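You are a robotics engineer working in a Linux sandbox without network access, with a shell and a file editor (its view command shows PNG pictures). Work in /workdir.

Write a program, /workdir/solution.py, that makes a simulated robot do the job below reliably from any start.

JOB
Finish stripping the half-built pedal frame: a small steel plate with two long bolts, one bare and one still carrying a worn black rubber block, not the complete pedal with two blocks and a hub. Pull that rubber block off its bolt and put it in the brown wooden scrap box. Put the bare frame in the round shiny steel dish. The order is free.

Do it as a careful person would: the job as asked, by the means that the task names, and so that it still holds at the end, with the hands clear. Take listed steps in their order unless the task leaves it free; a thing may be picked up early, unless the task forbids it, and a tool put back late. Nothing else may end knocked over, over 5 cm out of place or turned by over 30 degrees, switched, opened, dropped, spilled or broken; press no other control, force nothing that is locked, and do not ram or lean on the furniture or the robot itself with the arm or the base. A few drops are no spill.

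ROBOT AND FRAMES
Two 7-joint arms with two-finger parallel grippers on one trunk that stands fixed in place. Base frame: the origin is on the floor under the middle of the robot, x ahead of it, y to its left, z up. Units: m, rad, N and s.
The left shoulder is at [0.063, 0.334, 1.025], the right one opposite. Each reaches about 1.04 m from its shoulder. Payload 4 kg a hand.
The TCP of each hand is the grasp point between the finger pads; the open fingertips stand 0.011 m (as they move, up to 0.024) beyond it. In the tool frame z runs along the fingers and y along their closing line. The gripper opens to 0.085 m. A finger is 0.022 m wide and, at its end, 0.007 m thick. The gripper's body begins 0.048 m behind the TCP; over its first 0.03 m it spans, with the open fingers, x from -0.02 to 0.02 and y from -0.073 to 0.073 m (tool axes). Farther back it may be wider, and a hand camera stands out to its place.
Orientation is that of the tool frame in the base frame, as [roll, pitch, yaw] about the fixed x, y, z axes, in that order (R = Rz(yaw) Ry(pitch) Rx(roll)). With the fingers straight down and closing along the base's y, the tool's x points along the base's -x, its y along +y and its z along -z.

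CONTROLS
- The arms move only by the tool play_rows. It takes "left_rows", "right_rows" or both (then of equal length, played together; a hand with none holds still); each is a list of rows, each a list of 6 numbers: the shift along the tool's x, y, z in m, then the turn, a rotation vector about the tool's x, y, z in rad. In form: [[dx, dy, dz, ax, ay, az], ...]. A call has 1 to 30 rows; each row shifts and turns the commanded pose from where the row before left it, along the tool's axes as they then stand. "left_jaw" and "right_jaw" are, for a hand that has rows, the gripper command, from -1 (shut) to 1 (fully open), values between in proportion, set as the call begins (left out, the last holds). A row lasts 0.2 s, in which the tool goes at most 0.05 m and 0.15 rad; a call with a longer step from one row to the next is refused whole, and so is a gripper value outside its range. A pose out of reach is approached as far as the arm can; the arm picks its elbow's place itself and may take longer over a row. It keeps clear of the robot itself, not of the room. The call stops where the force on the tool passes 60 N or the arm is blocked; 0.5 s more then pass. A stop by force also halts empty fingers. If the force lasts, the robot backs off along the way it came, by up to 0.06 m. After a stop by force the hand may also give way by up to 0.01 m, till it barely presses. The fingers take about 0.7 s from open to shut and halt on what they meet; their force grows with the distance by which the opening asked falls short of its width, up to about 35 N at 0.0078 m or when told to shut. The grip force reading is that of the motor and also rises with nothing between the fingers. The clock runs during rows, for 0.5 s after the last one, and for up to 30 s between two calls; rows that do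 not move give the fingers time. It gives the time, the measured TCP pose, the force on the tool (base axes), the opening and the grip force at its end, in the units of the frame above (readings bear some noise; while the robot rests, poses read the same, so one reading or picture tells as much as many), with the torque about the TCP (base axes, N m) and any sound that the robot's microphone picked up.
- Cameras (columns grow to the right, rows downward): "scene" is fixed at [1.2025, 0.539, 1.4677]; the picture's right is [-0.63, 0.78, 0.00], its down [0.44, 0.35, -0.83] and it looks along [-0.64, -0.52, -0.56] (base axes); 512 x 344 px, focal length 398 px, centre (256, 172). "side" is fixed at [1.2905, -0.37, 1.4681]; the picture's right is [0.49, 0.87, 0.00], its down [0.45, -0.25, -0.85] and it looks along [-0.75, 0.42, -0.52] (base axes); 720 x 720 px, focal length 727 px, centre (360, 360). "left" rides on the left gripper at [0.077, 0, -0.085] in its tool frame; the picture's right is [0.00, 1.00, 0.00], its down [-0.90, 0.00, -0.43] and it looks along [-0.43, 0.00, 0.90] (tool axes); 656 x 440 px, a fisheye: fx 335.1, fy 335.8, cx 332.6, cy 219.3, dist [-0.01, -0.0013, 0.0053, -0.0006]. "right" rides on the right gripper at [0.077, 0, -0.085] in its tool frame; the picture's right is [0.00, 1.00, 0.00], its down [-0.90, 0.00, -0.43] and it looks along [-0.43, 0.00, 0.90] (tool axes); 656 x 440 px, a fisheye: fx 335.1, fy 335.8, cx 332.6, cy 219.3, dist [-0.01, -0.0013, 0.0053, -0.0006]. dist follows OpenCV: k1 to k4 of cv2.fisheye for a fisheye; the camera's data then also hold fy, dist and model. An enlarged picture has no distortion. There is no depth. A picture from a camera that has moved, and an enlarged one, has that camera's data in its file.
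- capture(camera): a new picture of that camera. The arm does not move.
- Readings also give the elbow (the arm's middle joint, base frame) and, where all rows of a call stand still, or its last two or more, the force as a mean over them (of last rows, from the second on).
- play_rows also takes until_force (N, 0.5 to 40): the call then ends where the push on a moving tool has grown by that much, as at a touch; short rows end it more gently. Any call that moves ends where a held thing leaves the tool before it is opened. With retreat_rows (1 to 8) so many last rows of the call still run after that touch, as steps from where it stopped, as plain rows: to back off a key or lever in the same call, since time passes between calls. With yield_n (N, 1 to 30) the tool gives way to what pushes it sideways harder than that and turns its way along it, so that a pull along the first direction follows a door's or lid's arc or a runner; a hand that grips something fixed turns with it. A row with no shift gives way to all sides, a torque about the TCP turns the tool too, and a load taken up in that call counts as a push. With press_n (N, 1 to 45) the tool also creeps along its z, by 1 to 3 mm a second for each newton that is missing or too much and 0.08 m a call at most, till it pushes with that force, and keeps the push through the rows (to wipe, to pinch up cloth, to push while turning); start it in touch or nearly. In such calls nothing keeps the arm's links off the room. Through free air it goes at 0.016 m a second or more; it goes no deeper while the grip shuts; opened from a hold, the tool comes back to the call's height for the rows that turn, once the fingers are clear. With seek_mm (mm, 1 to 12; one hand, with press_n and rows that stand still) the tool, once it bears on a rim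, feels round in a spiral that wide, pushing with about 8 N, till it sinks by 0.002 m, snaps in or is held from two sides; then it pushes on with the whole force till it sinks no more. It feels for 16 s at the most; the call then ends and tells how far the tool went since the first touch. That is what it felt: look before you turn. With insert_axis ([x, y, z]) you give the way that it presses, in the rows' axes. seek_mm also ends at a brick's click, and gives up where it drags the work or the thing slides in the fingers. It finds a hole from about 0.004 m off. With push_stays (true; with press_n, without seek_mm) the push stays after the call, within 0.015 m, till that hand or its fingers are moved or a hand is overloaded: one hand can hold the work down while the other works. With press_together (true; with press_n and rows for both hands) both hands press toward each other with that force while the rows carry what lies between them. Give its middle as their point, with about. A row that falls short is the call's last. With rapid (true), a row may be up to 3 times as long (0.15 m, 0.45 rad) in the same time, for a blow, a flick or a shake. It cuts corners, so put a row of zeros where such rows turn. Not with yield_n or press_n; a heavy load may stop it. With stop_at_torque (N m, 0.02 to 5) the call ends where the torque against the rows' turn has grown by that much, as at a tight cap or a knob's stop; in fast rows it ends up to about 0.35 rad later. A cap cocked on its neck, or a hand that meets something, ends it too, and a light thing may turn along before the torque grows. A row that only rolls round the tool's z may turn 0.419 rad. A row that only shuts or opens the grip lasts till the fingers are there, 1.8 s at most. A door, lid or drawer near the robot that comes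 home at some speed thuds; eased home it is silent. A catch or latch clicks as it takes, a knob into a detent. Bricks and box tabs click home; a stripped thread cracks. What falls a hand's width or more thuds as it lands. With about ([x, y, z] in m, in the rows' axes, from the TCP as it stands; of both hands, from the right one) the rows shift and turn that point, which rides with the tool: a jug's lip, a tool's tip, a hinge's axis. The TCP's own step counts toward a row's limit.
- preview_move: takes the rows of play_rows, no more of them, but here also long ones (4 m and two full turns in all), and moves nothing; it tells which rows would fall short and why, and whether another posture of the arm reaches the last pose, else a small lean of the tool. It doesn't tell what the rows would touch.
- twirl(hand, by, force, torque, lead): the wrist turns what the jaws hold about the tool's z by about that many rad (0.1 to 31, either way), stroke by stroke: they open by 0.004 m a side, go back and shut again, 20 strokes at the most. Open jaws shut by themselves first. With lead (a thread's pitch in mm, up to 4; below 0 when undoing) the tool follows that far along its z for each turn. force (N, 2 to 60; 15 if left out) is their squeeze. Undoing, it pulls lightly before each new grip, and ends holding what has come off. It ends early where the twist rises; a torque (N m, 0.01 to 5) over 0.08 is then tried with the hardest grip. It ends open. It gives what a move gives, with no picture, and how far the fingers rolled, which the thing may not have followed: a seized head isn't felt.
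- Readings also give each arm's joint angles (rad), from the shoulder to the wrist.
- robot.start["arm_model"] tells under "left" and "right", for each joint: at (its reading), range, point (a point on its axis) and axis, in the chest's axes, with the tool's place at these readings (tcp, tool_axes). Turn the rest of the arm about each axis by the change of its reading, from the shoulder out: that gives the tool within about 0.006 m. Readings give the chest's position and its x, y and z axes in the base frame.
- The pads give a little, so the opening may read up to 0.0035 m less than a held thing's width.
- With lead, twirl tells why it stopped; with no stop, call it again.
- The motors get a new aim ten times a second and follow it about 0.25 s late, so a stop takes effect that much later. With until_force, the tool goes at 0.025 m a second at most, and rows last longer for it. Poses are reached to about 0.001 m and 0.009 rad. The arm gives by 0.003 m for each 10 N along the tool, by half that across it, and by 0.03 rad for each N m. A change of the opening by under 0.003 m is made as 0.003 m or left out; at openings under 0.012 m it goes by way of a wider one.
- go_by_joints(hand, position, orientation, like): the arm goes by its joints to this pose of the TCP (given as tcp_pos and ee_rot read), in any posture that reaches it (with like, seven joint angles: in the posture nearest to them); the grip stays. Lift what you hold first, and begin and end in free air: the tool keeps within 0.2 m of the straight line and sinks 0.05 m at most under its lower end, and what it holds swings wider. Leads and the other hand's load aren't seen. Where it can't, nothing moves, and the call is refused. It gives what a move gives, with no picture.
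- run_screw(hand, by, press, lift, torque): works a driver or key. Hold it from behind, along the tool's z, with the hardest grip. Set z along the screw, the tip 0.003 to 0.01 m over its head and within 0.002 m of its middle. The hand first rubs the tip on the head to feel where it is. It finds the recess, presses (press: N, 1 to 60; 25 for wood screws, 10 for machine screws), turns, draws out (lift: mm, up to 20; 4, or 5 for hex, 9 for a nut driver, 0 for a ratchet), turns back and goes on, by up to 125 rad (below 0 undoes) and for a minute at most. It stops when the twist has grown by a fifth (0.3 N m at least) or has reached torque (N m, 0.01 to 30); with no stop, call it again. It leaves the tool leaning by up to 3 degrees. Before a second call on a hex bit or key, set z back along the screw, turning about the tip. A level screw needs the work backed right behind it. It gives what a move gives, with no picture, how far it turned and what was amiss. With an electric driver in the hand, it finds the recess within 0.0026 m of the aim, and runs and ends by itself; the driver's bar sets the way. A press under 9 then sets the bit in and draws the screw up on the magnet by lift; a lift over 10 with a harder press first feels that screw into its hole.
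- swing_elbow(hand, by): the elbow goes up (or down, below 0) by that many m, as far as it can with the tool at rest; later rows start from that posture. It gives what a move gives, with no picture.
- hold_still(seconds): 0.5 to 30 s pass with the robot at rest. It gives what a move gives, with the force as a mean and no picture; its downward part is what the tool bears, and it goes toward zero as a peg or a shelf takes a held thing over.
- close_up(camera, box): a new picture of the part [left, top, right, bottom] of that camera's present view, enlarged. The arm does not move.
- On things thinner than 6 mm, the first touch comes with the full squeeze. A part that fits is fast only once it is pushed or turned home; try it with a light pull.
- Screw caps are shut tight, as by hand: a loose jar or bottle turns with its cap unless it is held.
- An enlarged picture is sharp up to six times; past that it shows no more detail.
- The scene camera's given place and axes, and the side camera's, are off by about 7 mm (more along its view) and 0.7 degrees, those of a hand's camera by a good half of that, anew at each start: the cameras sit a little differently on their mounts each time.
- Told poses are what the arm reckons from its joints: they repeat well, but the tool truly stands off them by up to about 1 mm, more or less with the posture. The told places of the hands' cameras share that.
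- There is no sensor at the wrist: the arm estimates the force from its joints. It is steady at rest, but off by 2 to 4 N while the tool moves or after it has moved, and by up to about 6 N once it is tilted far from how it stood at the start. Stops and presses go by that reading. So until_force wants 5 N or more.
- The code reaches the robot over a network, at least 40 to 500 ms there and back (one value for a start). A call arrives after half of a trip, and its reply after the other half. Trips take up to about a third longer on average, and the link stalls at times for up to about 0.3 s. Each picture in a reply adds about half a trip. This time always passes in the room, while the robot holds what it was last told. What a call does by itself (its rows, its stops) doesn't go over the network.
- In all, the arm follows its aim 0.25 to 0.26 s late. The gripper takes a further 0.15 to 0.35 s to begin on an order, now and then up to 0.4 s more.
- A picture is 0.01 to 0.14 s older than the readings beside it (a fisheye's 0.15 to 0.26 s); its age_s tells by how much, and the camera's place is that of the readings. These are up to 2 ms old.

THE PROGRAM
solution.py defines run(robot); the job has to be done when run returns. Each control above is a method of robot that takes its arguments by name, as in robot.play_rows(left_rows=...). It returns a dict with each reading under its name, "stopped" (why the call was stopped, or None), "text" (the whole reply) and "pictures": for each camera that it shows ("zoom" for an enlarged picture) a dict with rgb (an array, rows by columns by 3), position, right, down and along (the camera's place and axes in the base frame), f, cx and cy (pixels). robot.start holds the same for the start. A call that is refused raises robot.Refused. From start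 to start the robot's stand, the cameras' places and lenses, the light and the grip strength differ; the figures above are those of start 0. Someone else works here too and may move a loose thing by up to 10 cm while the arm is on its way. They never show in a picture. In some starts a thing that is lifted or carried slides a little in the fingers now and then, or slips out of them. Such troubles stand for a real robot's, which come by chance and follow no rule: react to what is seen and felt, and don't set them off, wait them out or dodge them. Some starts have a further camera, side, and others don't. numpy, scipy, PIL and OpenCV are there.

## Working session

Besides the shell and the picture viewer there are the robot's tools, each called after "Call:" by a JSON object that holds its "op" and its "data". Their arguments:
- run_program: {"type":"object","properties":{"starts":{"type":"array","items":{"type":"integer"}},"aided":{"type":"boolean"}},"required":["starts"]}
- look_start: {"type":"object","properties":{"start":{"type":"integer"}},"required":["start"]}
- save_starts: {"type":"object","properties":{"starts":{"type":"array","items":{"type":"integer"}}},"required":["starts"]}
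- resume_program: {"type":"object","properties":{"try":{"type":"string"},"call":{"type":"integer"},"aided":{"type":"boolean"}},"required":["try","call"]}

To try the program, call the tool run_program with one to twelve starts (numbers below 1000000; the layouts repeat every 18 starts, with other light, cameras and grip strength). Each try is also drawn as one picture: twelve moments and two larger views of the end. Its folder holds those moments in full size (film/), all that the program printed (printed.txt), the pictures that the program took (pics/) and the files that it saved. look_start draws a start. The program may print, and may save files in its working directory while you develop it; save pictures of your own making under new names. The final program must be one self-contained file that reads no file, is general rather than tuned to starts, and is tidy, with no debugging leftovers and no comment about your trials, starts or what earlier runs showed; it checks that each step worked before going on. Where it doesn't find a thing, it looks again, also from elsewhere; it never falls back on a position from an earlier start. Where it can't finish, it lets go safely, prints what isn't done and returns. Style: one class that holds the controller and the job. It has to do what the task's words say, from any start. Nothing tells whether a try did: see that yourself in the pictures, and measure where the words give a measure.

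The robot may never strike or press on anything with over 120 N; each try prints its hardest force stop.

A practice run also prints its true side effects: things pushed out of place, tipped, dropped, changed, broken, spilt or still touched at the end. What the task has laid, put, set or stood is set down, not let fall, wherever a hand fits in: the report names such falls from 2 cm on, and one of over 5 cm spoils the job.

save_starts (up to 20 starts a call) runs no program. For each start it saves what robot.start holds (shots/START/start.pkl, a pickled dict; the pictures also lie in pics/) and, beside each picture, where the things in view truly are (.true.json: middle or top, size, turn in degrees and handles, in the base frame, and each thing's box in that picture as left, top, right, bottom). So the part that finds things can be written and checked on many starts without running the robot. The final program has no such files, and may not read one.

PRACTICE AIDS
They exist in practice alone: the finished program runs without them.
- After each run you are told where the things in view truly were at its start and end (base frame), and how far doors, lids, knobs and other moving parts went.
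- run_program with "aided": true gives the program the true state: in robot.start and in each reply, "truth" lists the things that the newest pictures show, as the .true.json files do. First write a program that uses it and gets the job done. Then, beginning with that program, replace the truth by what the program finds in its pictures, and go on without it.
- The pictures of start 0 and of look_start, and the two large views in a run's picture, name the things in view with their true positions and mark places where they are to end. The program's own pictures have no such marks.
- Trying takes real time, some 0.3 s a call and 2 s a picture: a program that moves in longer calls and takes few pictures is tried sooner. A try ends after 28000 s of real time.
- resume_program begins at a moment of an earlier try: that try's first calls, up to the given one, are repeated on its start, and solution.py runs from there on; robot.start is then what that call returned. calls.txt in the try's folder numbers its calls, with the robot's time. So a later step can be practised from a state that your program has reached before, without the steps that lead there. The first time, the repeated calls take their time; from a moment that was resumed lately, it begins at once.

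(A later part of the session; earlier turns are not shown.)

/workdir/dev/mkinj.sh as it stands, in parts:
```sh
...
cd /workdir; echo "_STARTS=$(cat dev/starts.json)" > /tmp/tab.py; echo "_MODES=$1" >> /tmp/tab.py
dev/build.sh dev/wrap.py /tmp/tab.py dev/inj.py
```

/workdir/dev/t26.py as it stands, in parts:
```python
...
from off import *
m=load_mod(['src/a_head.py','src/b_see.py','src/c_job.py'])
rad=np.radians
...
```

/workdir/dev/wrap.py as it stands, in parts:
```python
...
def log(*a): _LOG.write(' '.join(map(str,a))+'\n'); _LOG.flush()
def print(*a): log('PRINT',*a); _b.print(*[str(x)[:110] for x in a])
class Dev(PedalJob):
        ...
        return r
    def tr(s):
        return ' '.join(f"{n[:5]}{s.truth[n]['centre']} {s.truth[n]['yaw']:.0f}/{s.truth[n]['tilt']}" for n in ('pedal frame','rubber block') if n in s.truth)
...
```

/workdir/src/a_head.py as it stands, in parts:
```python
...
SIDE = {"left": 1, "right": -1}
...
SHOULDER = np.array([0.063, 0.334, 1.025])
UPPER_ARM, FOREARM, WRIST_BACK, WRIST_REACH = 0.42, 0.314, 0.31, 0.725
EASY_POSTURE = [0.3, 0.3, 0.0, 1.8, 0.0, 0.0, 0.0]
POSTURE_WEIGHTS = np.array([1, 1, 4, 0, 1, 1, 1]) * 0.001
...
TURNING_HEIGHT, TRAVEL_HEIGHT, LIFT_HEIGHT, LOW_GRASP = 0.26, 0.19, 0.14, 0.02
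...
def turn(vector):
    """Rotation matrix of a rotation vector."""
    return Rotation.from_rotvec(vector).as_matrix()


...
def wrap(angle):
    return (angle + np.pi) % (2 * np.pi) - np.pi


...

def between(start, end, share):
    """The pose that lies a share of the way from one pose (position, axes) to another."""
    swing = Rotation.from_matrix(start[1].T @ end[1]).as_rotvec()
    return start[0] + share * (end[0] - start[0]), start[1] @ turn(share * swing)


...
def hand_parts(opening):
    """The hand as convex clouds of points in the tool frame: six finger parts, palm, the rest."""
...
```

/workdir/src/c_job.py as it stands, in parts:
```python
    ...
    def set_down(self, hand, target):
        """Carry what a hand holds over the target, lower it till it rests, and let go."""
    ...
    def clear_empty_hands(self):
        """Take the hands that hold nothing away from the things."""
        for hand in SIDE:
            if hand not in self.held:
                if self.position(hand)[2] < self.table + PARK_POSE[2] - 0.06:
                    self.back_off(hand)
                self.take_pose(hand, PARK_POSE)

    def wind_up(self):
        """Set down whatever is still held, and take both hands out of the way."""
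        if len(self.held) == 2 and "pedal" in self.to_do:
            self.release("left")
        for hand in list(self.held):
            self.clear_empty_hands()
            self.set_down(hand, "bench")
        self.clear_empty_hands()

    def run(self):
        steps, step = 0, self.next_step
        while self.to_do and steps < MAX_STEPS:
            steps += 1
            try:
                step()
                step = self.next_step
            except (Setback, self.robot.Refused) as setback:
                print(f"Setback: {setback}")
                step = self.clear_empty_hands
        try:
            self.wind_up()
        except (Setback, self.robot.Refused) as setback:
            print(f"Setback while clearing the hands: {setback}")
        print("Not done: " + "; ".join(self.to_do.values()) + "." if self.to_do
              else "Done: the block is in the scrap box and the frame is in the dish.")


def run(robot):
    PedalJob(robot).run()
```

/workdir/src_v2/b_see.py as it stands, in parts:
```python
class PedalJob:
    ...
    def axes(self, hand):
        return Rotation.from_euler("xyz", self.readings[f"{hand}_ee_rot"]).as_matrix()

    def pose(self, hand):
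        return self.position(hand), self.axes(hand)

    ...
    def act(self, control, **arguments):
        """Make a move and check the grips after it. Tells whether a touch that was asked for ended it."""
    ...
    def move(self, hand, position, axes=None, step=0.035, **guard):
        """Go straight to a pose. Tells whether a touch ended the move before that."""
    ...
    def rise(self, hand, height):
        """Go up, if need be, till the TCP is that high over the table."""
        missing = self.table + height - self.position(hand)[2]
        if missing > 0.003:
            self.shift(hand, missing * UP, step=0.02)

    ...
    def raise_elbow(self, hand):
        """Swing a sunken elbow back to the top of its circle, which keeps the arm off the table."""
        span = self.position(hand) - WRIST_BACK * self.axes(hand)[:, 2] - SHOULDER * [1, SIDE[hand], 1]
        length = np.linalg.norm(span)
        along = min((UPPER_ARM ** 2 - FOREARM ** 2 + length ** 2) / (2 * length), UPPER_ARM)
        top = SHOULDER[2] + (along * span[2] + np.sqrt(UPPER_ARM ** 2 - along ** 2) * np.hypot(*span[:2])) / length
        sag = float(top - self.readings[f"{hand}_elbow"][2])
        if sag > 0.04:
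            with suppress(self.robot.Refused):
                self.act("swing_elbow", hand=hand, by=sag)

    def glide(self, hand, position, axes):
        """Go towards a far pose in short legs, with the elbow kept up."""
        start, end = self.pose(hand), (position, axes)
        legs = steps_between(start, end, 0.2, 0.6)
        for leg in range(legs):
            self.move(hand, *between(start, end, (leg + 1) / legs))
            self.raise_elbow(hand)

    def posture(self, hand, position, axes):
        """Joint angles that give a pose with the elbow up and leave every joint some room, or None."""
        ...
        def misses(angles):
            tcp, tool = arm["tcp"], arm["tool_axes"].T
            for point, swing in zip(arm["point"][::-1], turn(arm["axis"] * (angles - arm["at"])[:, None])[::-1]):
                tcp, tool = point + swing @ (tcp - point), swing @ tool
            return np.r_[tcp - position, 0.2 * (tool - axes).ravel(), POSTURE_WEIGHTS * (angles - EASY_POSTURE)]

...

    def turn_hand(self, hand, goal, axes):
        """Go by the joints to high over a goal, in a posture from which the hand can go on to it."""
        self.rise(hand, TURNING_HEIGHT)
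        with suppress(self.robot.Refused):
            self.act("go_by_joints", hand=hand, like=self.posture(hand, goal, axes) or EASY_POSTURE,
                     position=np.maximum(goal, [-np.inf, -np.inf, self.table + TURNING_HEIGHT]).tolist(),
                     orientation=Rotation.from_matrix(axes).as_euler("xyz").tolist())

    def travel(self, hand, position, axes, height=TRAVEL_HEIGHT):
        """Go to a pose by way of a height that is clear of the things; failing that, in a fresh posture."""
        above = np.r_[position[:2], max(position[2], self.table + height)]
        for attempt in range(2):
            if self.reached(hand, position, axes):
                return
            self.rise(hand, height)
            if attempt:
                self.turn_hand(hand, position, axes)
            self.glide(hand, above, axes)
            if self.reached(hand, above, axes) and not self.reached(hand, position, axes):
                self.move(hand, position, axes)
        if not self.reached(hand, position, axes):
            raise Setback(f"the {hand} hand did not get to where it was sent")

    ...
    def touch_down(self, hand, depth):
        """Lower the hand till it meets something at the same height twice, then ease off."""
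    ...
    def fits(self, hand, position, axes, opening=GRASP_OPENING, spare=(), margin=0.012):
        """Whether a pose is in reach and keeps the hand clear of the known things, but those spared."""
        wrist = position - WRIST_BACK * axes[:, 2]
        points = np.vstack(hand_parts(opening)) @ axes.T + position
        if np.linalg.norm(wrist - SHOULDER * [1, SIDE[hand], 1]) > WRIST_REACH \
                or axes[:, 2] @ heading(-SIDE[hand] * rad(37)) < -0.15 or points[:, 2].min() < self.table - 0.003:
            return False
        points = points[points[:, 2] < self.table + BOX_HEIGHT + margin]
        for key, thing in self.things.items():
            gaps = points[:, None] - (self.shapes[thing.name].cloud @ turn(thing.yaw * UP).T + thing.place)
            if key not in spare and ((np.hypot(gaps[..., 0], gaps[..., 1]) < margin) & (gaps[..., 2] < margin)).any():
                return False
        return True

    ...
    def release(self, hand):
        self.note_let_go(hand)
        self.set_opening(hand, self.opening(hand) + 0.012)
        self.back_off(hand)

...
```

```bash
cd /workdir && for s in 1 3; do echo "== $s"; cut -c1-250 runs/032_start$s/log.txt | sed -n 8,32p; done; echo; awk '$1>=68 && $1<=112' runs/032_start1/moves.txt | cut -c1-170
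```

```text
== 1
45 130s approach right pedal -> None [-90.  20.]<upright pedal [0.6638 0.0482 0.8012] 90 s=0.89>pedal[0.665, 0.05, 0.803] -90/0 rubbe[0.665, 0.073, 0.845] -90/0
46 131s grip right -> None w=0.022 F=38.2
PRINT Setback: the right hand lost the pedal
72 182s inspect right pedal -> <pedal on its left [0.6495 0.0241 0.8012] -1 s=0.72> pedal[0.614, 0.025, 0.812] -90/90 rubbe[0.656, 0.048, 0.812] -90/90
73 REFUSED go_by_joints it found no way there; nothing moved
82 203s approach right pedal -> None [180.  95.]<pedal on its left [0.6525 0.0247 0.8012] -0 s=0.66>pedal[0.614, 0.025, 0.812] -90/90 rubbe[0.656, 0.048, 0.812] -90/90
86 212s touch_down right -> None [0.6651 0.0482 0.8233] F=[1.3, 1.2, -0.8] az=180 z=[ 0.0869 -0.0017 -0.9962]
88 215s grip right -> None w=0.022 F=37.6
105 255s touch_down right -> None [0.6501 0.0241 0.8299] F=[0.6, -0.2, -2.4] az=-0 z=[ 0.0869 -0.0036 -0.9962]
119 282s inspect right pedal -> <pedal on its left [0.6656 0.0448 0.8012] -180 s=0.64> pedal[0.706, 0.048, 0.812] 90/90 rubbe[0.664, 0.024, 0.812] 90/90
121 JOINTS right [0.66, 0.62, -0.049, 1.077, 0.41, 1.063, 2.313]
127 301s approach right pedal -> None [  0. 120.]<pedal on its left [0.6656 0.046  0.8012] -180 s=0.61>pedal[0.706, 0.048, 0.812] 90/90 rubbe[0.664, 0.024, 0.812] 90/90
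131 309s touch_down right -> None [0.6454 0.0232 0.8251] F=[-0.9, 1.0, -2.8] az=-180 z=[ 0.5003  0.0027 -0.8658]
133 312s grip right -> None w=0.022 F=37.4
146 REFUSED go_by_joints it found no way there; nothing moved
PRINT Setback: the right hand did not get to where it was sent
159 REFUSED go_by_joints it found no way there; nothing moved
PRINT Setback: the right hand did not get to where it was sent
172 REFUSED go_by_joints it found no way there; nothing moved
PRINT Setback: the right hand did not get to where it was sent
185 REFUSED go_by_joints it found no way there; nothing moved
PRINT Setback: the right hand did not get to where it was sent
198 REFUSED go_by_joints it found no way there; nothing moved
PRINT Setback: the right hand did not get to where it was sent
211 REFUSED go_by_joints it found no way there; nothing moved
== 3
47 117s approach right pedal -> None [-90.  20.]<upright pedal [0.7134 0.0992 0.801 ] 90 s=0.79>pedal[0.715, 0.1, 0.803] -90/0 rubbe[0.715, 0.123, 0.845] -90/0
48 119s grip right -> None w=0.022 F=36.0
PRINT Setback: the right hand lost the pedal
75 165s inspect right pedal -> <pedal on its left [0.6861 0.0354 0.801 ] 24 s=0.60> pedal[0.654, 0.021, 0.812] -66/90 rubbe[0.684, 0.059, 0.812] -66/90
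77 JOINTS right [0.604, 1.077, 1.258, 0.042, -1.204, 1.784, 3.018]
83 187s approach right pedal -> None [180. 105.]<pedal on its left [0.6855 0.0364 0.801 ] 24 s=0.55>pedal[0.654, 0.021, 0.812] -66/90 rubbe[0.684, 0.059, 0.812] -66/90
87 194s touch_down right -> None [0.6853 0.0622 0.8248] F=[-1.4, -1.8, 0.4] az=-156 z=[ 0.235   0.1042 -0.9664]
89 196s grip right -> None w=0.022 F=36.2
104 REFUSED go_by_joints it found no way there; nothing moved
PRINT Setback: the right hand did not get to where it was sent
125 REFUSED go_by_joints it found no way there; nothing moved
PRINT Setback: the right hand did not get to where it was sent
146 REFUSED go_by_joints it found no way there; nothing moved
PRINT Setback: the right hand did not get to where it was sent
167 REFUSED go_by_joints it found no way there; nothing moved
PRINT Setback: the right hand did not get to where it was sent
184 REFUSED go_by_joints it found no way there; nothing moved
PRINT Setback: the right hand did not get to where it was sent
201 REFUSED go_by_joints it found no way there; nothing moved
PRINT Setback: the right hand did not get to where it was sent
218 REFUSED go_by_joints it found no way there; nothing moved
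PRINT Setback: the right hand did not get to where it was sent
235 REFUSED go_by_joints it found no way there; nothing moved
PRINT Setback: the right hand did not get to where it was sent
252 REFUSED go_by_joints it found no way there; nothing moved

68 177 play_ r [ 0.5406 -0.0167  0.99  ] q[0.28, 0.39, -0.57, 2.04, -1.43, -0.48, 1.25] e[0.2122, -0.2919, 1.4149] F[-0.4, -0.3, -1.5] w0.0499
69 179 play_ r [ 0.5721 -0.0502  0.9908] q[-0.2, 0.45, -0.74, 2.0, -0.89, -0.01, 1.29] e[0.2359, -0.373, 1.4049] F[-2.3, 0.6, -1.2] w0.0499
70 181 play_ r [ 0.6027 -0.0848  0.9914] q[-0.38, 0.61, -0.71, 1.73, -0.63, 0.51, 1.48] e[0.278, -0.424, 1.372] F[-1.8, 1.6, -2.4] w0.0499
71 182 play_ r [ 0.6038 -0.0841  0.9396] q[-0.41, 0.74, -0.77, 1.78, -0.64, 0.37, 1.6] e[0.3131, -0.449, 1.339] F[-0.2, 0.5, -1.0] w0.0499
73 186 play_ r [ 0.6038 -0.0835  1.0614] q[-0.36, 0.5, -0.66, 1.62, -0.61, 0.69, 1.36] e[0.2429, -0.4053, 1.396] F[-1.5, -0.3, -1.3] w0.0499
74 188 play_ r [ 0.6035 -0.0831  1.0606] q[-0.36, 0.5, -0.66, 1.62, -0.61, 0.69, 1.37] e[0.2431, -0.4059, 1.3961] F[-1.6, -0.3, -1.4] w0.0418
75 191 play_ r [ 0.6173 -0.0506  1.0319] q[-0.16, 0.66, -0.6, 1.31, -0.28, 0.96, 1.52] e[0.3101, -0.376, 1.3599] F[-1.5, 0.4, -1.1] w0.0418
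76 193 play_ r [ 0.6307 -0.018   1.0016] q[0.07, 0.81, -0.57, 0.98, -0.0, 1.23, 1.75] e[0.3629, -0.3161, 1.316] F[-1.1, 1.0, -1.2] w0.0418
77 195 play_ r [0.6432 0.0137 0.9696] q[0.3, 0.97, -0.52, 0.65, 0.23, 1.48, 2.07] e[0.3921, -0.2349, 1.2649] F[0.1, 0.9, -1.4] w0.0418
78 197 play_ r [0.6577 0.0484 0.9431] q[0.51, 1.11, -0.44, 0.39, 0.45, 1.61, 2.46] e[0.3899, -0.1509, 1.2161] F[0.6, 0.4, -2.8] w0.0418
79 198 play_ r [0.6563 0.0463 0.9095] q[0.48, 1.09, -0.44, 0.53, 0.44, 1.49, 2.42] e[0.3919, -0.1611, 1.2199] F[0.1, 1.5, -1.6] w0.0418
81 200 play_ r [0.6631 0.0478 0.8702] q[0.48, 1.14, -0.43, 0.56, 0.45, 1.42, 2.43] e[0.401, -0.159, 1.2033] F[0.3, 2.1, -0.8] w0.0418
82 203 play_ r [0.665  0.0483 0.8295] q[0.47, 1.18, -0.43, 0.61, 0.46, 1.34, 2.41] e[0.4079, -0.1592, 1.189] F[0.3, 0.3, -0.1] w0.0418
83 206 play_ r [0.6651 0.0477 0.8222] q[0.47, 1.18, -0.42, 0.62, 0.46, 1.32, 2.41] e[0.409, -0.16, 1.1869] F[1.1, -0.2, 0.5] w0.0418
84 208 play_ r [0.6649 0.0478 0.8253] q[0.47, 1.18, -0.42, 0.62, 0.46, 1.32, 2.41] e[0.4088, -0.1599, 1.1882] F[0.9, 1.1, -1.4] w0.0418
85 211 play_ r [0.665  0.0479 0.8224] q[0.47, 1.18, -0.42, 0.62, 0.46, 1.32, 2.41] e[0.409, -0.1591, 1.1863] F[1.1, -0.1, 0.6] w0.0418
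86 212 play_ r [0.6651 0.0482 0.8233] q[0.47, 1.18, -0.42, 0.62, 0.46, 1.32, 2.41] e[0.409, -0.159, 1.1871] F[1.3, 1.2, -0.8] w0.0418
87 213 play_ r [0.665  0.0481 0.8243] q[0.47, 1.18, -0.42, 0.62, 0.46, 1.32, 2.41] e[0.409, -0.159, 1.1871] F[1.2, 1.1, -1.6] w0.0418
88 215 play_ r [0.6651 0.048  0.8245] q[0.47, 1.18, -0.42, 0.62, 0.46, 1.32, 2.4] e[0.409, -0.159, 1.1871] F[2.1, 1.4, -1.6] w0.022
89 217 play_ r [0.6654 0.0479 0.9416] q[0.53, 1.15, -0.42, 0.29, 0.44, 1.66, 2.5] e[0.3941, -0.1421, 1.199] F[0.2, 0.9, -2.9] w0.022
90 218 play_ r [0.665  0.0477 0.9505] q[0.54, 1.16, -0.42, 0.24, 0.44, 1.69, 2.51] e[0.393, -0.139, 1.197] F[0.7, 0.0, -2.9] w0.022
91 220 play_ r [0.663  0.0445 0.9518] q[0.41, 0.99, -0.43, 0.65, 0.32, 1.38, 1.97] e[0.383, -0.1961, 1.259] F[1.3, 1.9, -2.4] w0.022
92 222 play_ r [0.6598 0.0394 0.9505] q[0.36, 0.85, -0.37, 0.96, 0.23, 1.08, 1.48] e[0.357, -0.225, 1.304] F[0.0, 0.9, -2.3] w0.022
93 224 play_ r [0.6576 0.0365 0.9514] q[0.4, 0.74, -0.24, 1.2, 0.16, 0.79, 0.98] e[0.3211, -0.2249, 1.3383] F[-0.1, -0.9, -2.3] w0.022
94 226 play_ r [0.6538 0.0324 0.9505] q[0.56, 0.66, -0.01, 1.36, 0.11, 0.61, 0.44] e[0.2829, -0.1961, 1.356] F[0.3, 1.7, -2.2] w0.022
95 228 play_ r [0.6526 0.0283 0.951 ] q[0.82, 0.66, 0.3, 1.43, 0.08, 0.52, -0.14] e[0.2421, -0.1449, 1.3558] F[-0.7, 0.2, -3.0] w0.022
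96 230 play_ r [0.6493 0.0244 0.9508] q[1.02, 0.73, 0.57, 1.39, -0.0, 0.61, -0.67] e[0.2122, -0.0929, 1.337] F[0.5, 0.8, -3.6] w0.022
97 232 play_ r [0.6499 0.0245 0.9524] q[0.62, 0.99, 0.26, 0.57, -0.18, 1.52, -0.48] e[0.35, -0.1281, 1.2539] F[1.4, 0.9, -2.1] w0.022
98 236 play_ r [0.6501 0.0249 0.8808] q[0.64, 1.02, 0.25, 0.74, -0.18, 1.33, -0.48] e[0.352, -0.12, 1.2439] F[0.6, 1.0, -0.7] w0.022
99 243 play_ r [0.6498 0.0242 0.8444] q[0.64, 1.04, 0.24, 0.8, -0.18, 1.24, -0.47] e[0.3561, -0.116, 1.234] F[1.7, 0.8, -1.3] w0.022
100 248 play_ r [0.6503 0.0242 0.8296] q[0.64, 1.06, 0.24, 0.82, -0.18, 1.21, -0.47] e[0.3581, -0.1151, 1.2291] F[1.1, 1.2, 0.1] w0.022
102 250 play_ r [0.6505 0.0244 0.8336] q[0.65, 1.05, 0.24, 0.83, -0.18, 1.2, -0.48] e[0.355, -0.1142, 1.2321] F[-0.3, 1.7, -2.9] w0.022
103 253 play_ r [0.6503 0.0243 0.8296] q[0.64, 1.06, 0.24, 0.83, -0.18, 1.2, -0.47] e[0.3571, -0.1141, 1.2311] F[0.8, -0.1, -0.9] w0.022
105 255 play_ r [0.6501 0.0241 0.8299] q[0.64, 1.05, 0.24, 0.83, -0.18, 1.2, -0.47] e[0.3559, -0.1139, 1.2309] F[0.6, -0.2, -2.4] w0.022
106 257 play_ r [0.6502 0.0241 0.8308] q[0.64, 1.05, 0.24, 0.83, -0.18, 1.2, -0.47] e[0.3559, -0.1139, 1.2309] F[0.6, -0.2, -1.6] w0.0341
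107 259 play_ r [0.6435 0.0247 0.901 ] q[0.65, 0.98, 0.25, 0.76, -0.16, 1.34, -0.48] e[0.3429, -0.123, 1.258] F[1.3, 0.7, -0.8] w0.0341
108 261 play_ r [0.6442 0.0249 0.9505] q[0.64, 0.97, 0.25, 0.63, -0.16, 1.48, -0.49] e[0.343, -0.1289, 1.2629] F[0.8, 1.0, -2.0] w0.0341
109 262 play_ r [0.6443 0.0251 0.9917] q[0.62, 0.98, 0.24, 0.47, -0.16, 1.63, -0.5] e[0.348, -0.1319, 1.2589] F[0.4, 0.5, -2.9] w0.0341
110 264 play_ r [0.598  0.0147 0.9917] q[0.84, 0.55, 0.3, 1.41, 0.02, 0.76, -0.46] e[0.2122, -0.169, 1.3817] F[0.3, -0.6, -1.9] w0.0341
111 266 play_ r [0.5514 0.0074 0.9917] q[1.26, 0.42, 0.69, 1.99, 0.31, 0.03, -0.68] e[0.1199, -0.1659, 1.4078] F[-0.6, 1.0, -1.4] w0.0341
112 268 play_ r [0.5523 0.0069 0.9402] q[1.28, 0.55, 0.73, 2.05, 0.26, -0.14, -0.7] e[0.1319, -0.1181, 1.3809] F[-0.9, 1.0, -1.7] w0.0341
```

```bash
cd /workdir && awk '$1>=131 && $1<=162' runs/032_start1/moves.txt | cut -c1-170; echo; awk '$1>=87 && $1<=128' runs/032_start3/moves.txt | cut -c1-170; python - <<'EOF'
import pickle,numpy as np
s=pickle.load(open('/workdir/shots/4/start.pkl','rb'))
print(s['arm_model']['right']['range'])
EOF
grep -h "REFUSED go_by\|JOINTS" runs/02[4-9]*/log.txt runs/03[01]*/log.txt | awk '{print $2,$3}' | sort | uniq -c
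```

```text
131 309 play_ r [0.6454 0.0232 0.8251] q[0.74, 0.86, 0.1, 1.43, 0.54, 0.5, 2.03] e[0.2999, -0.119, 1.2989] F[-0.9, 1.0, -2.8] w0.0418
132 310 play_ r [0.6457 0.0229 0.826 ] q[0.74, 0.86, 0.1, 1.43, 0.54, 0.5, 2.03] e[0.3002, -0.12, 1.299] F[-0.3, 1.4, -2.0] w0.0418
133 312 play_ r [0.6452 0.0232 0.8263] q[0.74, 0.86, 0.1, 1.43, 0.54, 0.5, 2.03] e[0.2991, -0.1201, 1.3] F[-0.6, 1.1, -2.1] w0.022
134 314 play_ r [0.6459 0.0219 0.9411] q[0.67, 0.71, -0.02, 1.31, 0.49, 0.77, 2.17] e[0.2769, -0.164, 1.3449] F[1.0, 0.7, -4.1] w0.022
135 316 play_ r [0.646  0.0225 0.9515] q[0.67, 0.7, -0.03, 1.3, 0.48, 0.79, 2.18] e[0.275, -0.1669, 1.3482] F[-0.5, -0.2, -3.2] w0.022
136 318 play_ r [0.6462 0.0311 0.9509] q[0.72, 0.76, -0.07, 1.2, 0.65, 0.95, 2.53] e[0.282, -0.143, 1.3291] F[-0.3, 0.1, -2.4] w0.022
137 320 play_ r [0.6481 0.0378 0.9515] q[0.8, 0.82, -0.05, 1.15, 0.8, 1.04, 2.9] e[0.278, -0.114, 1.313] F[-0.2, -0.1, -3.4] w0.022
138 322 play_ r [0.6486 0.0463 0.9516] q[0.48, 1.02, -0.94, 1.18, 1.59, 1.48, 3.06] e[0.3809, -0.1729, 1.2479] F[-1.4, 0.9, -2.3] w0.022
139 323 swing r [0.6487 0.0462 0.9514] q[0.49, 1.01, -0.89, 1.18, 1.56, 1.46, 3.06] e[0.3749, -0.1698, 1.253] F[-0.1, 2.4, -3.0] w0.022
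140 324 play_ r [0.6494 0.0453 0.9523] q[0.49, 1.01, -0.89, 1.18, 1.56, 1.46, 3.06] e[0.375, -0.1711, 1.254] F[-0.4, 1.9, -2.9] w0.022
141 326 swing r [0.6493 0.0454 0.9523] q[0.49, 1.01, -0.89, 1.18, 1.56, 1.46, 3.06] e[0.375, -0.1711, 1.254] F[-0.4, 1.9, -3.0] w0.022
142 327 play_ r [0.6486 0.0446 0.9522] q[0.49, 1.0, -0.89, 1.19, 1.56, 1.45, 3.06] e[0.3749, -0.172, 1.2551] F[-0.7, 0.2, -1.7] w0.022
143 328 swing r [0.6485 0.0448 0.9522] q[0.49, 1.0, -0.89, 1.19, 1.56, 1.45, 3.06] e[0.3749, -0.172, 1.2551] F[-0.7, 0.2, -1.7] w0.022
144 329 play_ r [0.6494 0.044  0.9528] q[0.48, 1.0, -0.89, 1.19, 1.56, 1.45, 3.06] e[0.3749, -0.172, 1.2551] F[-0.9, 0.5, -1.7] w0.022
145 330 swing r [0.6493 0.0441 0.9527] q[0.48, 1.0, -0.89, 1.19, 1.56, 1.45, 3.06] e[0.3749, -0.172, 1.2551] F[-0.9, 0.4, -1.7] w0.022
146 332 play_ r [0.6493 0.0438 0.955 ] q[0.48, 1.0, -0.89, 1.19, 1.56, 1.46, 3.06] e[0.3741, -0.1733, 1.2561] F[-0.2, 0.8, -2.3] w0.022
147 333 play_ r [0.6493 0.0436 0.9551] q[0.47, 1.02, -0.94, 1.19, 1.6, 1.49, 3.06] e[0.381, -0.1759, 1.2489] F[0.3, 1.3, -3.1] w0.022
148 335 swing r [0.6492 0.0437 0.9549] q[0.48, 1.0, -0.89, 1.19, 1.56, 1.46, 3.06] e[0.3749, -0.1729, 1.256] F[0.2, 1.1, -3.0] w0.022
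149 336 play_ r [0.6491 0.0433 0.9556] q[0.49, 0.99, -0.87, 1.21, 1.55, 1.44, 3.06] e[0.3711, -0.173, 1.2611] F[0.8, 1.6, -3.1] w0.022
150 337 swing r [0.6492 0.0432 0.9553] q[0.49, 0.99, -0.87, 1.21, 1.55, 1.44, 3.06] e[0.371, -0.1731, 1.26] F[0.7, 1.6, -3.1] w0.022
151 338 play_ r [0.65   0.0426 0.9564] q[0.49, 0.99, -0.87, 1.2, 1.55, 1.44, 3.06] e[0.3711, -0.174, 1.2611] F[0.4, 1.5, -3.7] w0.022
152 340 swing r [0.6499 0.0427 0.9564] q[0.49, 0.99, -0.87, 1.2, 1.55, 1.44, 3.06] e[0.3711, -0.174, 1.2611] F[0.4, 1.5, -3.7] w0.022
153 341 play_ r [0.65   0.0428 0.9561] q[0.49, 0.99, -0.86, 1.21, 1.56, 1.44, 3.06] e[0.371, -0.172, 1.2598] F[1.0, 1.1, -2.5] w0.022
154 342 swing r [0.65   0.0427 0.9562] q[0.49, 0.99, -0.86, 1.21, 1.56, 1.44, 3.06] e[0.371, -0.172, 1.2598] F[1.0, 1.1, -2.4] w0.022
155 343 play_ r [0.6499 0.0423 0.957 ] q[0.49, 0.98, -0.86, 1.21, 1.56, 1.43, 3.06] e[0.3711, -0.174, 1.2622] F[1.2, 0.1, -3.7] w0.022
156 344 swing r [0.65   0.0424 0.9569] q[0.49, 0.98, -0.86, 1.21, 1.56, 1.43, 3.06] e[0.3711, -0.174, 1.2622] F[1.2, 0.1, -3.6] w0.022
157 346 play_ r [0.6497 0.041  0.9579] q[0.48, 0.98, -0.86, 1.22, 1.56, 1.43, 3.06] e[0.3709, -0.175, 1.2631] F[0.0, -0.2, -4.1] w0.022
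158 347 swing r [0.6497 0.041  0.9578] q[0.48, 0.98, -0.86, 1.22, 1.56, 1.43, 3.06] e[0.3709, -0.175, 1.2631] F[0.0, -0.2, -4.1] w0.022
159 348 play_ r [0.6498 0.0409 0.9595] q[0.48, 0.98, -0.86, 1.22, 1.56, 1.43, 3.06] e[0.3699, -0.175, 1.2641] F[0.3, 1.3, -3.8] w0.022
160 350 play_ r [0.6498 0.0407 0.9597] q[0.47, 1.0, -0.92, 1.22, 1.61, 1.48, 3.06] e[0.378, -0.178, 1.2549] F[0.0, 1.4, -3.7] w0.022
161 351 swing r [0.6496 0.0408 0.9599] q[0.48, 0.98, -0.87, 1.22, 1.57, 1.44, 3.06] e[0.3709, -0.1751, 1.2621] F[-0.2, 0.2, -3.1] w0.022
162 352 play_ r [0.6501 0.0401 0.9599] q[0.49, 0.97, -0.85, 1.23, 1.55, 1.42, 3.06] e[0.368, -0.1749, 1.2659] F[-0.2, 0.8, -3.1] w0.022

87 194 play_ r [0.6853 0.0622 0.8248] q[0.32, 1.17, -0.8, 0.86, 0.88, 1.11, 2.6] e[0.4291, -0.215, 1.1921] F[-1.4, -1.8, 0.4] w0.0421
88 195 play_ r [0.6855 0.0621 0.8262] q[0.32, 1.17, -0.8, 0.86, 0.88, 1.11, 2.6] e[0.428, -0.215, 1.1931] F[-0.7, 0.3, 1.0] w0.0421
89 196 play_ r [0.6856 0.0619 0.8264] q[0.32, 1.17, -0.8, 0.86, 0.88, 1.12, 2.6] e[0.428, -0.2161, 1.193] F[-0.5, -0.1, 0.9] w0.022
90 198 play_ r [0.6852 0.0622 0.9417] q[0.36, 1.07, -0.83, 0.66, 0.81, 1.35, 2.71] e[0.4051, -0.206, 1.2311] F[-0.9, 0.5, -1.4] w0.022
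91 199 play_ r [0.6859 0.0616 0.9498] q[0.37, 1.06, -0.83, 0.63, 0.8, 1.37, 2.72] e[0.404, -0.204, 1.2331] F[0.0, 0.0, -1.5] w0.022
92 202 play_ r [0.6876 0.0631 0.9496] q[0.37, 1.26, -1.57, 0.58, 1.6, 1.65, 3.06] e[0.4351, -0.1959, 1.161] F[-1.2, -0.2, -1.0] w0.022
93 203 swing r [0.6882 0.063  0.9507] q[0.37, 1.25, -1.54, 0.58, 1.58, 1.64, 3.06] e[0.4341, -0.1971, 1.1638] F[0.1, 0.2, -1.9] w0.022
94 204 play_ r [0.6881 0.063  0.9503] q[0.37, 1.25, -1.56, 0.58, 1.59, 1.64, 3.06] e[0.4351, -0.1969, 1.162] F[-0.1, 0.7, -2.6] w0.022
95 205 swing r [0.6881 0.063  0.9505] q[0.37, 1.25, -1.56, 0.58, 1.59, 1.64, 3.06] e[0.435, -0.1971, 1.1629] F[-0.1, 0.7, -2.6] w0.022
96 205 play_ r [0.687  0.0626 0.9504] q[0.36, 1.26, -1.6, 0.6, 1.63, 1.66, 3.06] e[0.4369, -0.199, 1.159] F[-0.9, 0.5, -0.5] w0.022
97 206 swing r [0.6868 0.0627 0.9503] q[0.36, 1.25, -1.56, 0.6, 1.6, 1.64, 3.06] e[0.4362, -0.1999, 1.162] F[-1.0, -0.6, -1.1] w0.022
98 207 play_ r [0.6868 0.0627 0.9502] q[0.36, 1.25, -1.56, 0.6, 1.6, 1.64, 3.06] e[0.4362, -0.1999, 1.162] F[-1.1, -0.6, -1.1] w0.022
99 208 swing r [0.6869 0.0627 0.9499] q[0.36, 1.25, -1.56, 0.61, 1.59, 1.64, 3.07] e[0.4361, -0.2008, 1.1621] F[-1.2, 0.1, -0.7] w0.022
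100 209 play_ r [0.6869 0.0627 0.9499] q[0.36, 1.25, -1.56, 0.61, 1.59, 1.64, 3.07] e[0.4361, -0.2008, 1.1621] F[-1.2, 0.1, -0.7] w0.022
101 210 swing r [0.6869 0.0627 0.9499] q[0.36, 1.25, -1.56, 0.61, 1.59, 1.64, 3.07] e[0.4361, -0.2008, 1.1621] F[-1.2, 0.1, -0.7] w0.022
102 211 play_ r [0.6863 0.062  0.9495] q[0.36, 1.25, -1.56, 0.62, 1.6, 1.64, 3.07] e[0.4369, -0.2022, 1.1629] F[-1.0, 1.0, -0.9] w0.022
103 212 swing r [0.6863 0.0621 0.9494] q[0.36, 1.25, -1.56, 0.62, 1.6, 1.64, 3.07] e[0.4369, -0.2022, 1.1629] F[-0.8, 0.9, -0.9] w0.022
104 213 play_ r [0.686  0.0606 0.9552] q[0.35, 1.24, -1.56, 0.64, 1.59, 1.64, 3.05] e[0.437, -0.2062, 1.1661] F[1.3, 0.5, -1.8] w0.022
105 214 play_ r [0.6858 0.0607 0.954 ] q[0.35, 1.25, -1.6, 0.64, 1.63, 1.65, 3.06] e[0.4379, -0.205, 1.161] F[-0.9, -1.0, -1.0] w0.022
106 215 swing r [0.6857 0.0608 0.9545] q[0.35, 1.23, -1.51, 0.64, 1.54, 1.62, 3.06] e[0.435, -0.2071, 1.1718] F[-0.2, 1.3, -1.4] w0.022
107 216 play_ r [0.6859 0.0606 0.9549] q[0.35, 1.25, -1.57, 0.64, 1.61, 1.64, 3.06] e[0.437, -0.2059, 1.164] F[-1.4, -0.3, -0.6] w0.022
108 217 swing r [0.6859 0.0605 0.9551] q[0.35, 1.24, -1.53, 0.64, 1.56, 1.62, 3.06] e[0.4361, -0.2069, 1.169] F[-0.7, 0.6, -1.0] w0.022
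109 218 play_ r [0.6851 0.0598 0.9546] q[0.34, 1.25, -1.59, 0.65, 1.62, 1.65, 3.06] e[0.438, -0.2072, 1.163] F[-0.7, -0.5, -2.4] w0.022
110 219 swing r [0.6851 0.0601 0.9549] q[0.34, 1.25, -1.59, 0.65, 1.62, 1.65, 3.06] e[0.438, -0.2072, 1.163] F[-0.7, -0.5, -2.4] w0.022
111 219 play_ r [0.6851 0.0601 0.9549] q[0.34, 1.25, -1.59, 0.65, 1.62, 1.65, 3.06] e[0.438, -0.2072, 1.163] F[-0.7, -0.5, -2.4] w0.022
112 220 swing r [0.6851 0.0601 0.9548] q[0.34, 1.25, -1.59, 0.65, 1.62, 1.65, 3.06] e[0.438, -0.2072, 1.163] F[-0.7, -0.5, -2.4] w0.022
113 221 play_ r [0.685  0.0602 0.9545] q[0.35, 1.25, -1.58, 0.65, 1.62, 1.65, 3.06] e[0.438, -0.2072, 1.163] F[0.4, 1.0, -1.9] w0.022
114 222 swing r [0.6851 0.0601 0.9546] q[0.35, 1.25, -1.58, 0.65, 1.62, 1.65, 3.06] e[0.438, -0.2072, 1.163] F[0.5, 1.0, -1.9] w0.022
115 223 play_ r [0.684  0.0602 0.9542] q[0.34, 1.25, -1.58, 0.67, 1.62, 1.65, 3.07] e[0.4392, -0.2091, 1.163] F[-1.5, 0.4, -1.5] w0.022
116 224 swing r [0.6843 0.06   0.9542] q[0.34, 1.24, -1.55, 0.67, 1.59, 1.63, 3.07] e[0.4379, -0.2099, 1.1671] F[-0.1, -0.9, -0.3] w0.022
117 225 play_ r [0.6841 0.0601 0.9538] q[0.34, 1.24, -1.55, 0.67, 1.59, 1.63, 3.06] e[0.4379, -0.2099, 1.1671] F[-0.1, -0.9, -0.4] w0.022
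118 226 swing r [0.6841 0.0601 0.954 ] q[0.34, 1.24, -1.54, 0.67, 1.58, 1.63, 3.06] e[0.4369, -0.2099, 1.168] F[-0.4, -0.4, -0.5] w0.022
119 227 play_ r [0.6845 0.0595 0.9536] q[0.34, 1.24, -1.54, 0.67, 1.59, 1.63, 3.06] e[0.4369, -0.2099, 1.168] F[0.5, 0.0, -0.6] w0.022
120 228 swing r [0.6846 0.0593 0.9538] q[0.34, 1.24, -1.54, 0.67, 1.59, 1.63, 3.06] e[0.4369, -0.2099, 1.168] F[0.5, 0.0, -0.6] w0.022
121 228 play_ r [0.6838 0.0587 0.953 ] q[0.32, 1.25, -1.58, 0.7, 1.62, 1.63, 3.06] e[0.44, -0.2149, 1.164] F[-0.6, -0.7, -1.2] w0.022
122 230 swing r [0.6838 0.0586 0.9535] q[0.32, 1.24, -1.54, 0.7, 1.58, 1.62, 3.06] e[0.439, -0.2149, 1.1691] F[-0.4, -0.1, 0.5] w0.022
123 230 play_ r [0.6839 0.0586 0.9531] q[0.32, 1.24, -1.54, 0.7, 1.58, 1.62, 3.06] e[0.4392, -0.2159, 1.169] F[-1.0, -0.8, 1.7] w0.022
124 231 swing r [0.6839 0.0586 0.953 ] q[0.32, 1.24, -1.54, 0.7, 1.58, 1.62, 3.06] e[0.4392, -0.2159, 1.169] F[-0.9, -0.8, 1.8] w0.022
125 232 play_ r [0.6835 0.0576 0.9576] q[0.32, 1.23, -1.54, 0.7, 1.58, 1.62, 3.06] e[0.4378, -0.2158, 1.1712] F[0.0, 0.5, -1.4] w0.022
126 233 play_ r [0.6831 0.0578 0.9572] q[0.32, 1.25, -1.6, 0.71, 1.64, 1.64, 3.06] e[0.4402, -0.2148, 1.164] F[-0.2, -0.3, -1.5] w0.022
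127 234 swing r [0.6831 0.0577 0.958 ] q[0.32, 1.23, -1.52, 0.71, 1.57, 1.61, 3.06] e[0.437, -0.216, 1.1739] F[0.4, -0.9, -1.3] w0.022
128 235 play_ r [0.6833 0.0575 0.9577] q[0.32, 1.23, -1.54, 0.71, 1.59, 1.62, 3.06] e[0.438, -0.2161, 1.1709] F[-0.2, -0.2, -0.1] w0.022
[[-3.05433, 3.05433], [-2.19911, 2.19911], [-3.05433, 3.05433], [0.03491, 2.53073], [-3.05433, 3.05433], [-2.04204, 2.04204], [-3.05433, 3.05433]]
     59 JOINTS left
    147 JOINTS right
```

```bash
cd /workdir && python - <<'EOF'
import pickle,numpy as np
s=pickle.load(open('/workdir/shots/4/start.pkl','rb'))
for h in ('left','right'):
    a=s['arm_model'][h]; print(h,np.dot(a['axis'][6],a['tool_axes'][2]))
p='src/b_see.py'; s=open(p).read()
s=s.replace('''        span = self.position(hand) - WRIST_BACK * self.axes(hand)[:, 2] - SHOULDER * [1, SIDE[hand], 1]
''','''        span = arm_span(hand, *self.pose(hand))
''')
s=s.replace('''    def glide(self, hand, position, axes):
        """Go towards a far pose in short legs, with the elbow kept up."""
''','''    def unwind(self, hand, axes):
        """Roll a steep hand back if the short way round to these axes would take its last joint to the stop."""
        wound, (position, tool) = self.readings[f"{hand}_joint angles"][6], self.pose(hand)
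        if tool[2, 2] < -0.7 and abs(wound - Rotation.from_matrix(tool.T @ axes).as_rotvec()[2]) > ROLL_RANGE:
            self.move(hand, position, tool @ turn([0, 0, wound]))

    def glide(self, hand, position, axes):
        """Go towards a far pose in short legs, with the elbow kept up."""
        self.unwind(hand, axes)
''')
old=s[s.index('    def turn_hand('):s.index('    def travel(')]
new='''    def turn_hand(self, hand, goal, axes):
        """Go by the joints to high over a goal, as far as the arm reaches, in a posture that can go on to it."""
        self.rise(hand, TURNING_HEIGHT)
        above = np.r_[goal[:2], max(goal[2], self.table + TURNING_HEIGHT)]
        span = arm_span(hand, above, axes)
        above[:2] -= span[:2] * max(1 - EASY_REACH / np.linalg.norm(span), 0)
        with suppress(self.robot.Refused):
            self.act("go_by_joints", hand=hand, like=self.posture(hand, goal, axes) or EASY_POSTURE,
                     position=above.tolist(), orientation=Rotation.from_matrix(axes).as_euler("xyz").tolist())

'''
s=s.replace(old,new)
s=s.replace('''        wrist = position - WRIST_BACK * axes[:, 2]
        points = np.vstack(hand_parts(opening)) @ axes.T + position
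        if np.linalg.norm(wrist - SHOULDER * [1, SIDE[hand], 1]) > WRIST_REACH \\
''','''        points = np.vstack(hand_parts(opening)) @ axes.T + position
        if np.linalg.norm(arm_span(hand, position, axes)) > WRIST_REACH \\
''')
open(p,'w').write(s)
p='src/a_head.py'; s=open(p).read()
s=s.replace('''UPPER_ARM, FOREARM, WRIST_BACK, WRIST_REACH = 0.42, 0.314, 0.31, 0.725
''','''UPPER_ARM, FOREARM, WRIST_BACK = 0.42, 0.314, 0.31
WRIST_REACH, EASY_REACH, ROLL_RANGE = 0.725, 0.66, 2.95
''')
s=s.replace('''def between(start, end, share):''','''def arm_span(hand, position, axes):
    """The way from the shoulder to the wrist for a pose of the tool."""
    return position - WRIST_BACK * axes[:, 2] - SHOULDER * [1, SIDE[hand], 1]


def between(start, end, share):''')
open(p,'w').write(s)
p='src/c_job.py'; s=open(p).read()
old=s[s.index('    def wind_up('):s.index('    def run(self)')]
new='''    def wind_up(self):
        """Set down whatever is still held, on the bench or else where it is, and take both hands away."""
        if len(self.held) == 2 and "pedal" in self.to_do:
            self.release("left")
        for hand in list(self.held):
            with suppress(Setback, self.robot.Refused):
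                self.clear_empty_hands()
                self.set_down(hand, "bench")
            if hand in self.held:
                self.touch_down(hand, self.position(hand)[2] - self.table)
                self.release(hand)
        self.clear_empty_hands()

'''
s=s.replace(old,new)
open(p,'w').write(s)
p='dev/wrap.py'; s=open(p).read()
s=s.replace("    def tr(s):","""    def unwind(s,h,a):
        n=s.n; q=s.readings[h+'_joint angles']; super().unwind(h,a)
        if s.n>n: log(s.n,'UNWIND',h,q,s.readings[h+'_joint angles'])
    def tr(s):""")
open(p,'w').write(s)
EOF
dev/mkinj.sh "{1:'T(0,0.0,0.0)',4:'T(45,0.02,-0.02)',2:'T(-25,-0.06,-0.04)',3:'T(20,-0.02,-0.04)'}"
```

```text
left 1.00000017
right -1.00000073
```

Call:
{"op": "run_program", "data": {"starts": [1,4,2,3], "aided": true}}

```text
start 1: the program ran to its end; ended at 554 s after 243 calls; force stops 0; side effects: none; picture: runs/033_start1/film.png
truly, at the start (base frame, m): rubber block middle [0.665, 0.073, 0.845], turned -90.0 degrees; wooden box top [0.68, -0.3, 0.81], turned -90.0 degrees; pedal frame middle [0.665, 0.05, 0.803], turned -90.0 degrees; parts dish top [0.67, 0.3, 0.814], turned -90.0 degrees; old clamp middle [0.616, -0.226, 0.822], turned -100.0 degrees; old link plate middle [0.621, -0.267, 0.827], turned -70.0 degrees; old clamp middle [0.678, -0.267, 0.842], turned -86.0 degrees; old race middle [0.625, -0.298, 0.816], turned -86.0 degrees; worn rubber block middle [0.663, -0.259, 0.822], turned 26.0 degrees; old race middle [0.68, -0.222, 0.816], turned -94.0 degrees; old link plate middle [0.672, -0.305, 0.835], turned -68.0 degrees; wooden box middle [0.68, -0.3, 0.85], turned -90.0 degrees; old clamp middle [0.623, -0.344, 0.817], turned -78.0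 degrees; steel parts dish middle [0.67, 0.3, 0.821], turned -90.0 degrees; old link plate middle [0.619, -0.378, 0.821], turned -101.0 degrees; old race middle [0.672, -0.342, 0.816], turned -102.0 degrees
truly, at the end (base frame, m): block bolt middle [0.647, 0.294, 0.821], turned 0.0 degrees; rubber block middle [0.668, -0.375, 0.837], turned 0.0 degrees; wooden box top [0.68, -0.3, 0.81], turned -90.0 degrees; pedal frame middle [0.67, 0.337, 0.826], turned 0.0 degrees; parts dish top [0.67, 0.3, 0.814], turned -90.0 degrees; old link plate middle [0.619, -0.378, 0.821], turned -101.0 degrees; old clamp middle [0.623, -0.344, 0.817], turned -78.0 degrees; old race middle [0.625, -0.298, 0.816], turned -86.0 degrees; old link plate middle [0.621, -0.267, 0.827], turned -70.0 degrees; old link plate middle [0.671, -0.305, 0.834], turned -67.0 degrees; old clamp middle [0.669, -0.387, 0.817], turned -94.0 degrees; wooden box middle [0.68, -0.3, 0.85], turned -90.0 degrees; old race middle [0.672, -0.342, 0.816], turned -102.0 degrees; old clamp middle [0.678, -0.267, 0.842], turned -86.0 degrees; steel parts dish middle [0.67, 0.3, 0.821], turned -90.0 degrees; old clamp middle [0.616, -0.226, 0.822], turned -100.0 degrees
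Setback: the right hand lost the pedal
Done: the block is in the scrap box and the frame is in the dish.

start 4: the program ran to its end; ended at 534 s after 256 calls; force stops 0; side effects: none; picture: runs/033_start4/film.png
truly, at the start (base frame, m): rubber block middle [0.665, 0.073, 0.845], turned -90.0 degrees; wooden box top [0.68, -0.3, 0.81], turned -90.0 degrees; pedal frame middle [0.665, 0.05, 0.803], turned -90.0 degrees; parts dish top [0.67, 0.3, 0.814], turned -90.0 degrees; steel parts dish middle [0.67, 0.3, 0.821], turned -90.0 degrees; old clamp middle [0.616, -0.226, 0.822], turned -100.0 degrees
truly, at the end (base frame, m): block bolt middle [0.649, 0.294, 0.821], turned 0.0 degrees; rubber block middle [0.667, -0.371, 0.837], turned 2.0 degrees; wooden box top [0.68, -0.3, 0.81], turned -90.0 degrees; pedal frame middle [0.672, 0.337, 0.826], turned 0.0 degrees; parts dish top [0.67, 0.3, 0.814], turned -90.0 degrees; old link plate middle [0.619, -0.378, 0.821], turned -101.0 degrees; old clamp middle [0.623, -0.344, 0.817], turned -78.0 degrees; old race middle [0.625, -0.298, 0.816], turned -86.0 degrees; old link plate middle [0.621, -0.267, 0.827], turned -70.0 degrees; old clamp middle [0.668, -0.387, 0.817], turned -93.0 degrees; old link plate middle [0.671, -0.305, 0.834], turned -67.0 degrees; wooden box middle [0.68, -0.3, 0.85], turned -90.0 degrees; old race middle [0.672, -0.342, 0.816], turned -102.0 degrees; old clamp middle [0.678, -0.267, 0.842], turned -86.0 degrees; steel parts dish middle [0.67, 0.3, 0.821], turned -90.0 degrees; old clamp middle [0.616, -0.226, 0.822], turned -100.0 degrees
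truly, parts that move: water pump pliers handle turns from -30 (shut) to 1 (open) degrees: 0 at the start, 0 to 0 on the way, 0 at the end
Setback: the right hand lost the pedal
Done: the block is in the scrap box and the frame is in the dish.

start 2: the program ran to its end; ended at 495 s after 248 calls; force stops 0; side effects: none; picture: runs/033_start2/film.png
truly, at the start (base frame, m): rubber block middle [0.715, 0.073, 0.845], turned -90.0 degrees; wooden box top [0.73, -0.3, 0.81], turned -90.0 degrees; pedal frame middle [0.715, 0.05, 0.803], turned -90.0 degrees; parts dish top [0.72, 0.3, 0.814], turned -90.0 degrees; old clamp middle [0.666, -0.226, 0.822], turned -100.0 degrees; old link plate middle [0.671, -0.267, 0.827], turned -70.0 degrees; old race middle [0.675, -0.298, 0.816], turned -86.0 degrees; old clamp middle [0.728, -0.267, 0.842], turned -86.0 degrees; worn rubber block middle [0.713, -0.259, 0.822], turned 26.0 degrees; old race middle [0.73, -0.222, 0.816], turned -94.0 degrees; old clamp middle [0.673, -0.344, 0.817], turned -78.0 degrees; old link plate middle [0.722, -0.305, 0.835], turned -68.0 degrees; wooden box middle [0.73, -0.3, 0.85], turned -90.0 degrees; old link plate middle [0.669, -0.378, 0.821], turned -101.0 degrees
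truly, at the end (base frame, m): block bolt middle [0.698, 0.29, 0.821], turned 0.0 degrees; rubber block middle [0.716, -0.369, 0.838], turned 1.0 degrees; wooden box top [0.73, -0.3, 0.81], turned -90.0 degrees; pedal frame middle [0.721, 0.334, 0.826], turned 0.0 degrees; parts dish top [0.72, 0.3, 0.814], turned -90.0 degrees; old link plate middle [0.669, -0.378, 0.821], turned -101.0 degrees; old clamp middle [0.673, -0.344, 0.817], turned -78.0 degrees; old link plate middle [0.671, -0.267, 0.827], turned -70.0 degrees; old race middle [0.675, -0.298, 0.816], turned -86.0 degrees; old clamp middle [0.719, -0.387, 0.817], turned -94.0 degrees; old link plate middle [0.721, -0.305, 0.834], turned -67.0 degrees; wooden box middle [0.73, -0.3, 0.85], turned -90.0 degrees; old race middle [0.722, -0.342, 0.816], turned -102.0 degrees; old clamp middle [0.728, -0.267, 0.842], turned -86.0 degrees; old clamp middle [0.666, -0.226, 0.822], turned -100.0 degrees; steel parts dish middle [0.72, 0.3, 0.821], turned -90.0 degrees
Setback: the right hand lost the pedal
Done: the block is in the scrap box and the frame is in the dish.

start 3: the program ran to its end; ended at 705 s after 347 calls; force stops 0; side effects: none; picture: runs/033_start3/film.png
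truly, at the start (base frame, m): block bolt middle [0.715, 0.123, 0.847], turned -90.0 degrees; rubber block middle [0.715, 0.123, 0.845], turned -90.0 degrees; wooden box top [0.73, -0.25, 0.81], turned -90.0 degrees; pedal frame middle [0.715, 0.1, 0.803], turned -90.0 degrees; parts dish top [0.72, 0.35, 0.814], turned -90.0 degrees
truly, at the end (base frame, m): block bolt middle [0.698, 0.341, 0.821], turned 1.0 degrees; rubber block middle [0.721, -0.313, 0.84], turned -1.0 degrees; wooden box top [0.73, -0.25, 0.81], turned -90.0 degrees; pedal frame middle [0.721, 0.385, 0.826], turned 1.0 degrees; parts dish top [0.72, 0.35, 0.814], turned -90.0 degrees; old link plate middle [0.669, -0.328, 0.821], turned -101.0 degrees; old clamp middle [0.673, -0.294, 0.817], turned -78.0 degrees; old clamp middle [0.719, -0.336, 0.817], turned -94.0 degrees; steel parts dish middle [0.72, 0.35, 0.821], turned -90.0 degrees; old race middle [0.675, -0.248, 0.816], turned -86.0 degrees; old link plate middle [0.671, -0.217, 0.827], turned -70.0 degrees; old link plate middle [0.721, -0.255, 0.835], turned -67.0 degrees; old race middle [0.722, -0.292, 0.816], turned -102.0 degrees; wooden box middle [0.73, -0.25, 0.85], turned -90.0 degrees; old clamp middle [0.728, -0.217, 0.842], turned -86.0 degrees; old clamp middle [0.666, -0.176, 0.822], turned -100.0 degrees
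truly, parts that move: water pump pliers handle turns from -30 (shut) to 1 (open) degrees: 0 at the start, 0 to 0 on the way, 0 at the end
Setback: the right hand lost the pedal
Setback: the pedal on its left is not where it was
Done: the block is in the scrap box and the frame is in the dish.
```

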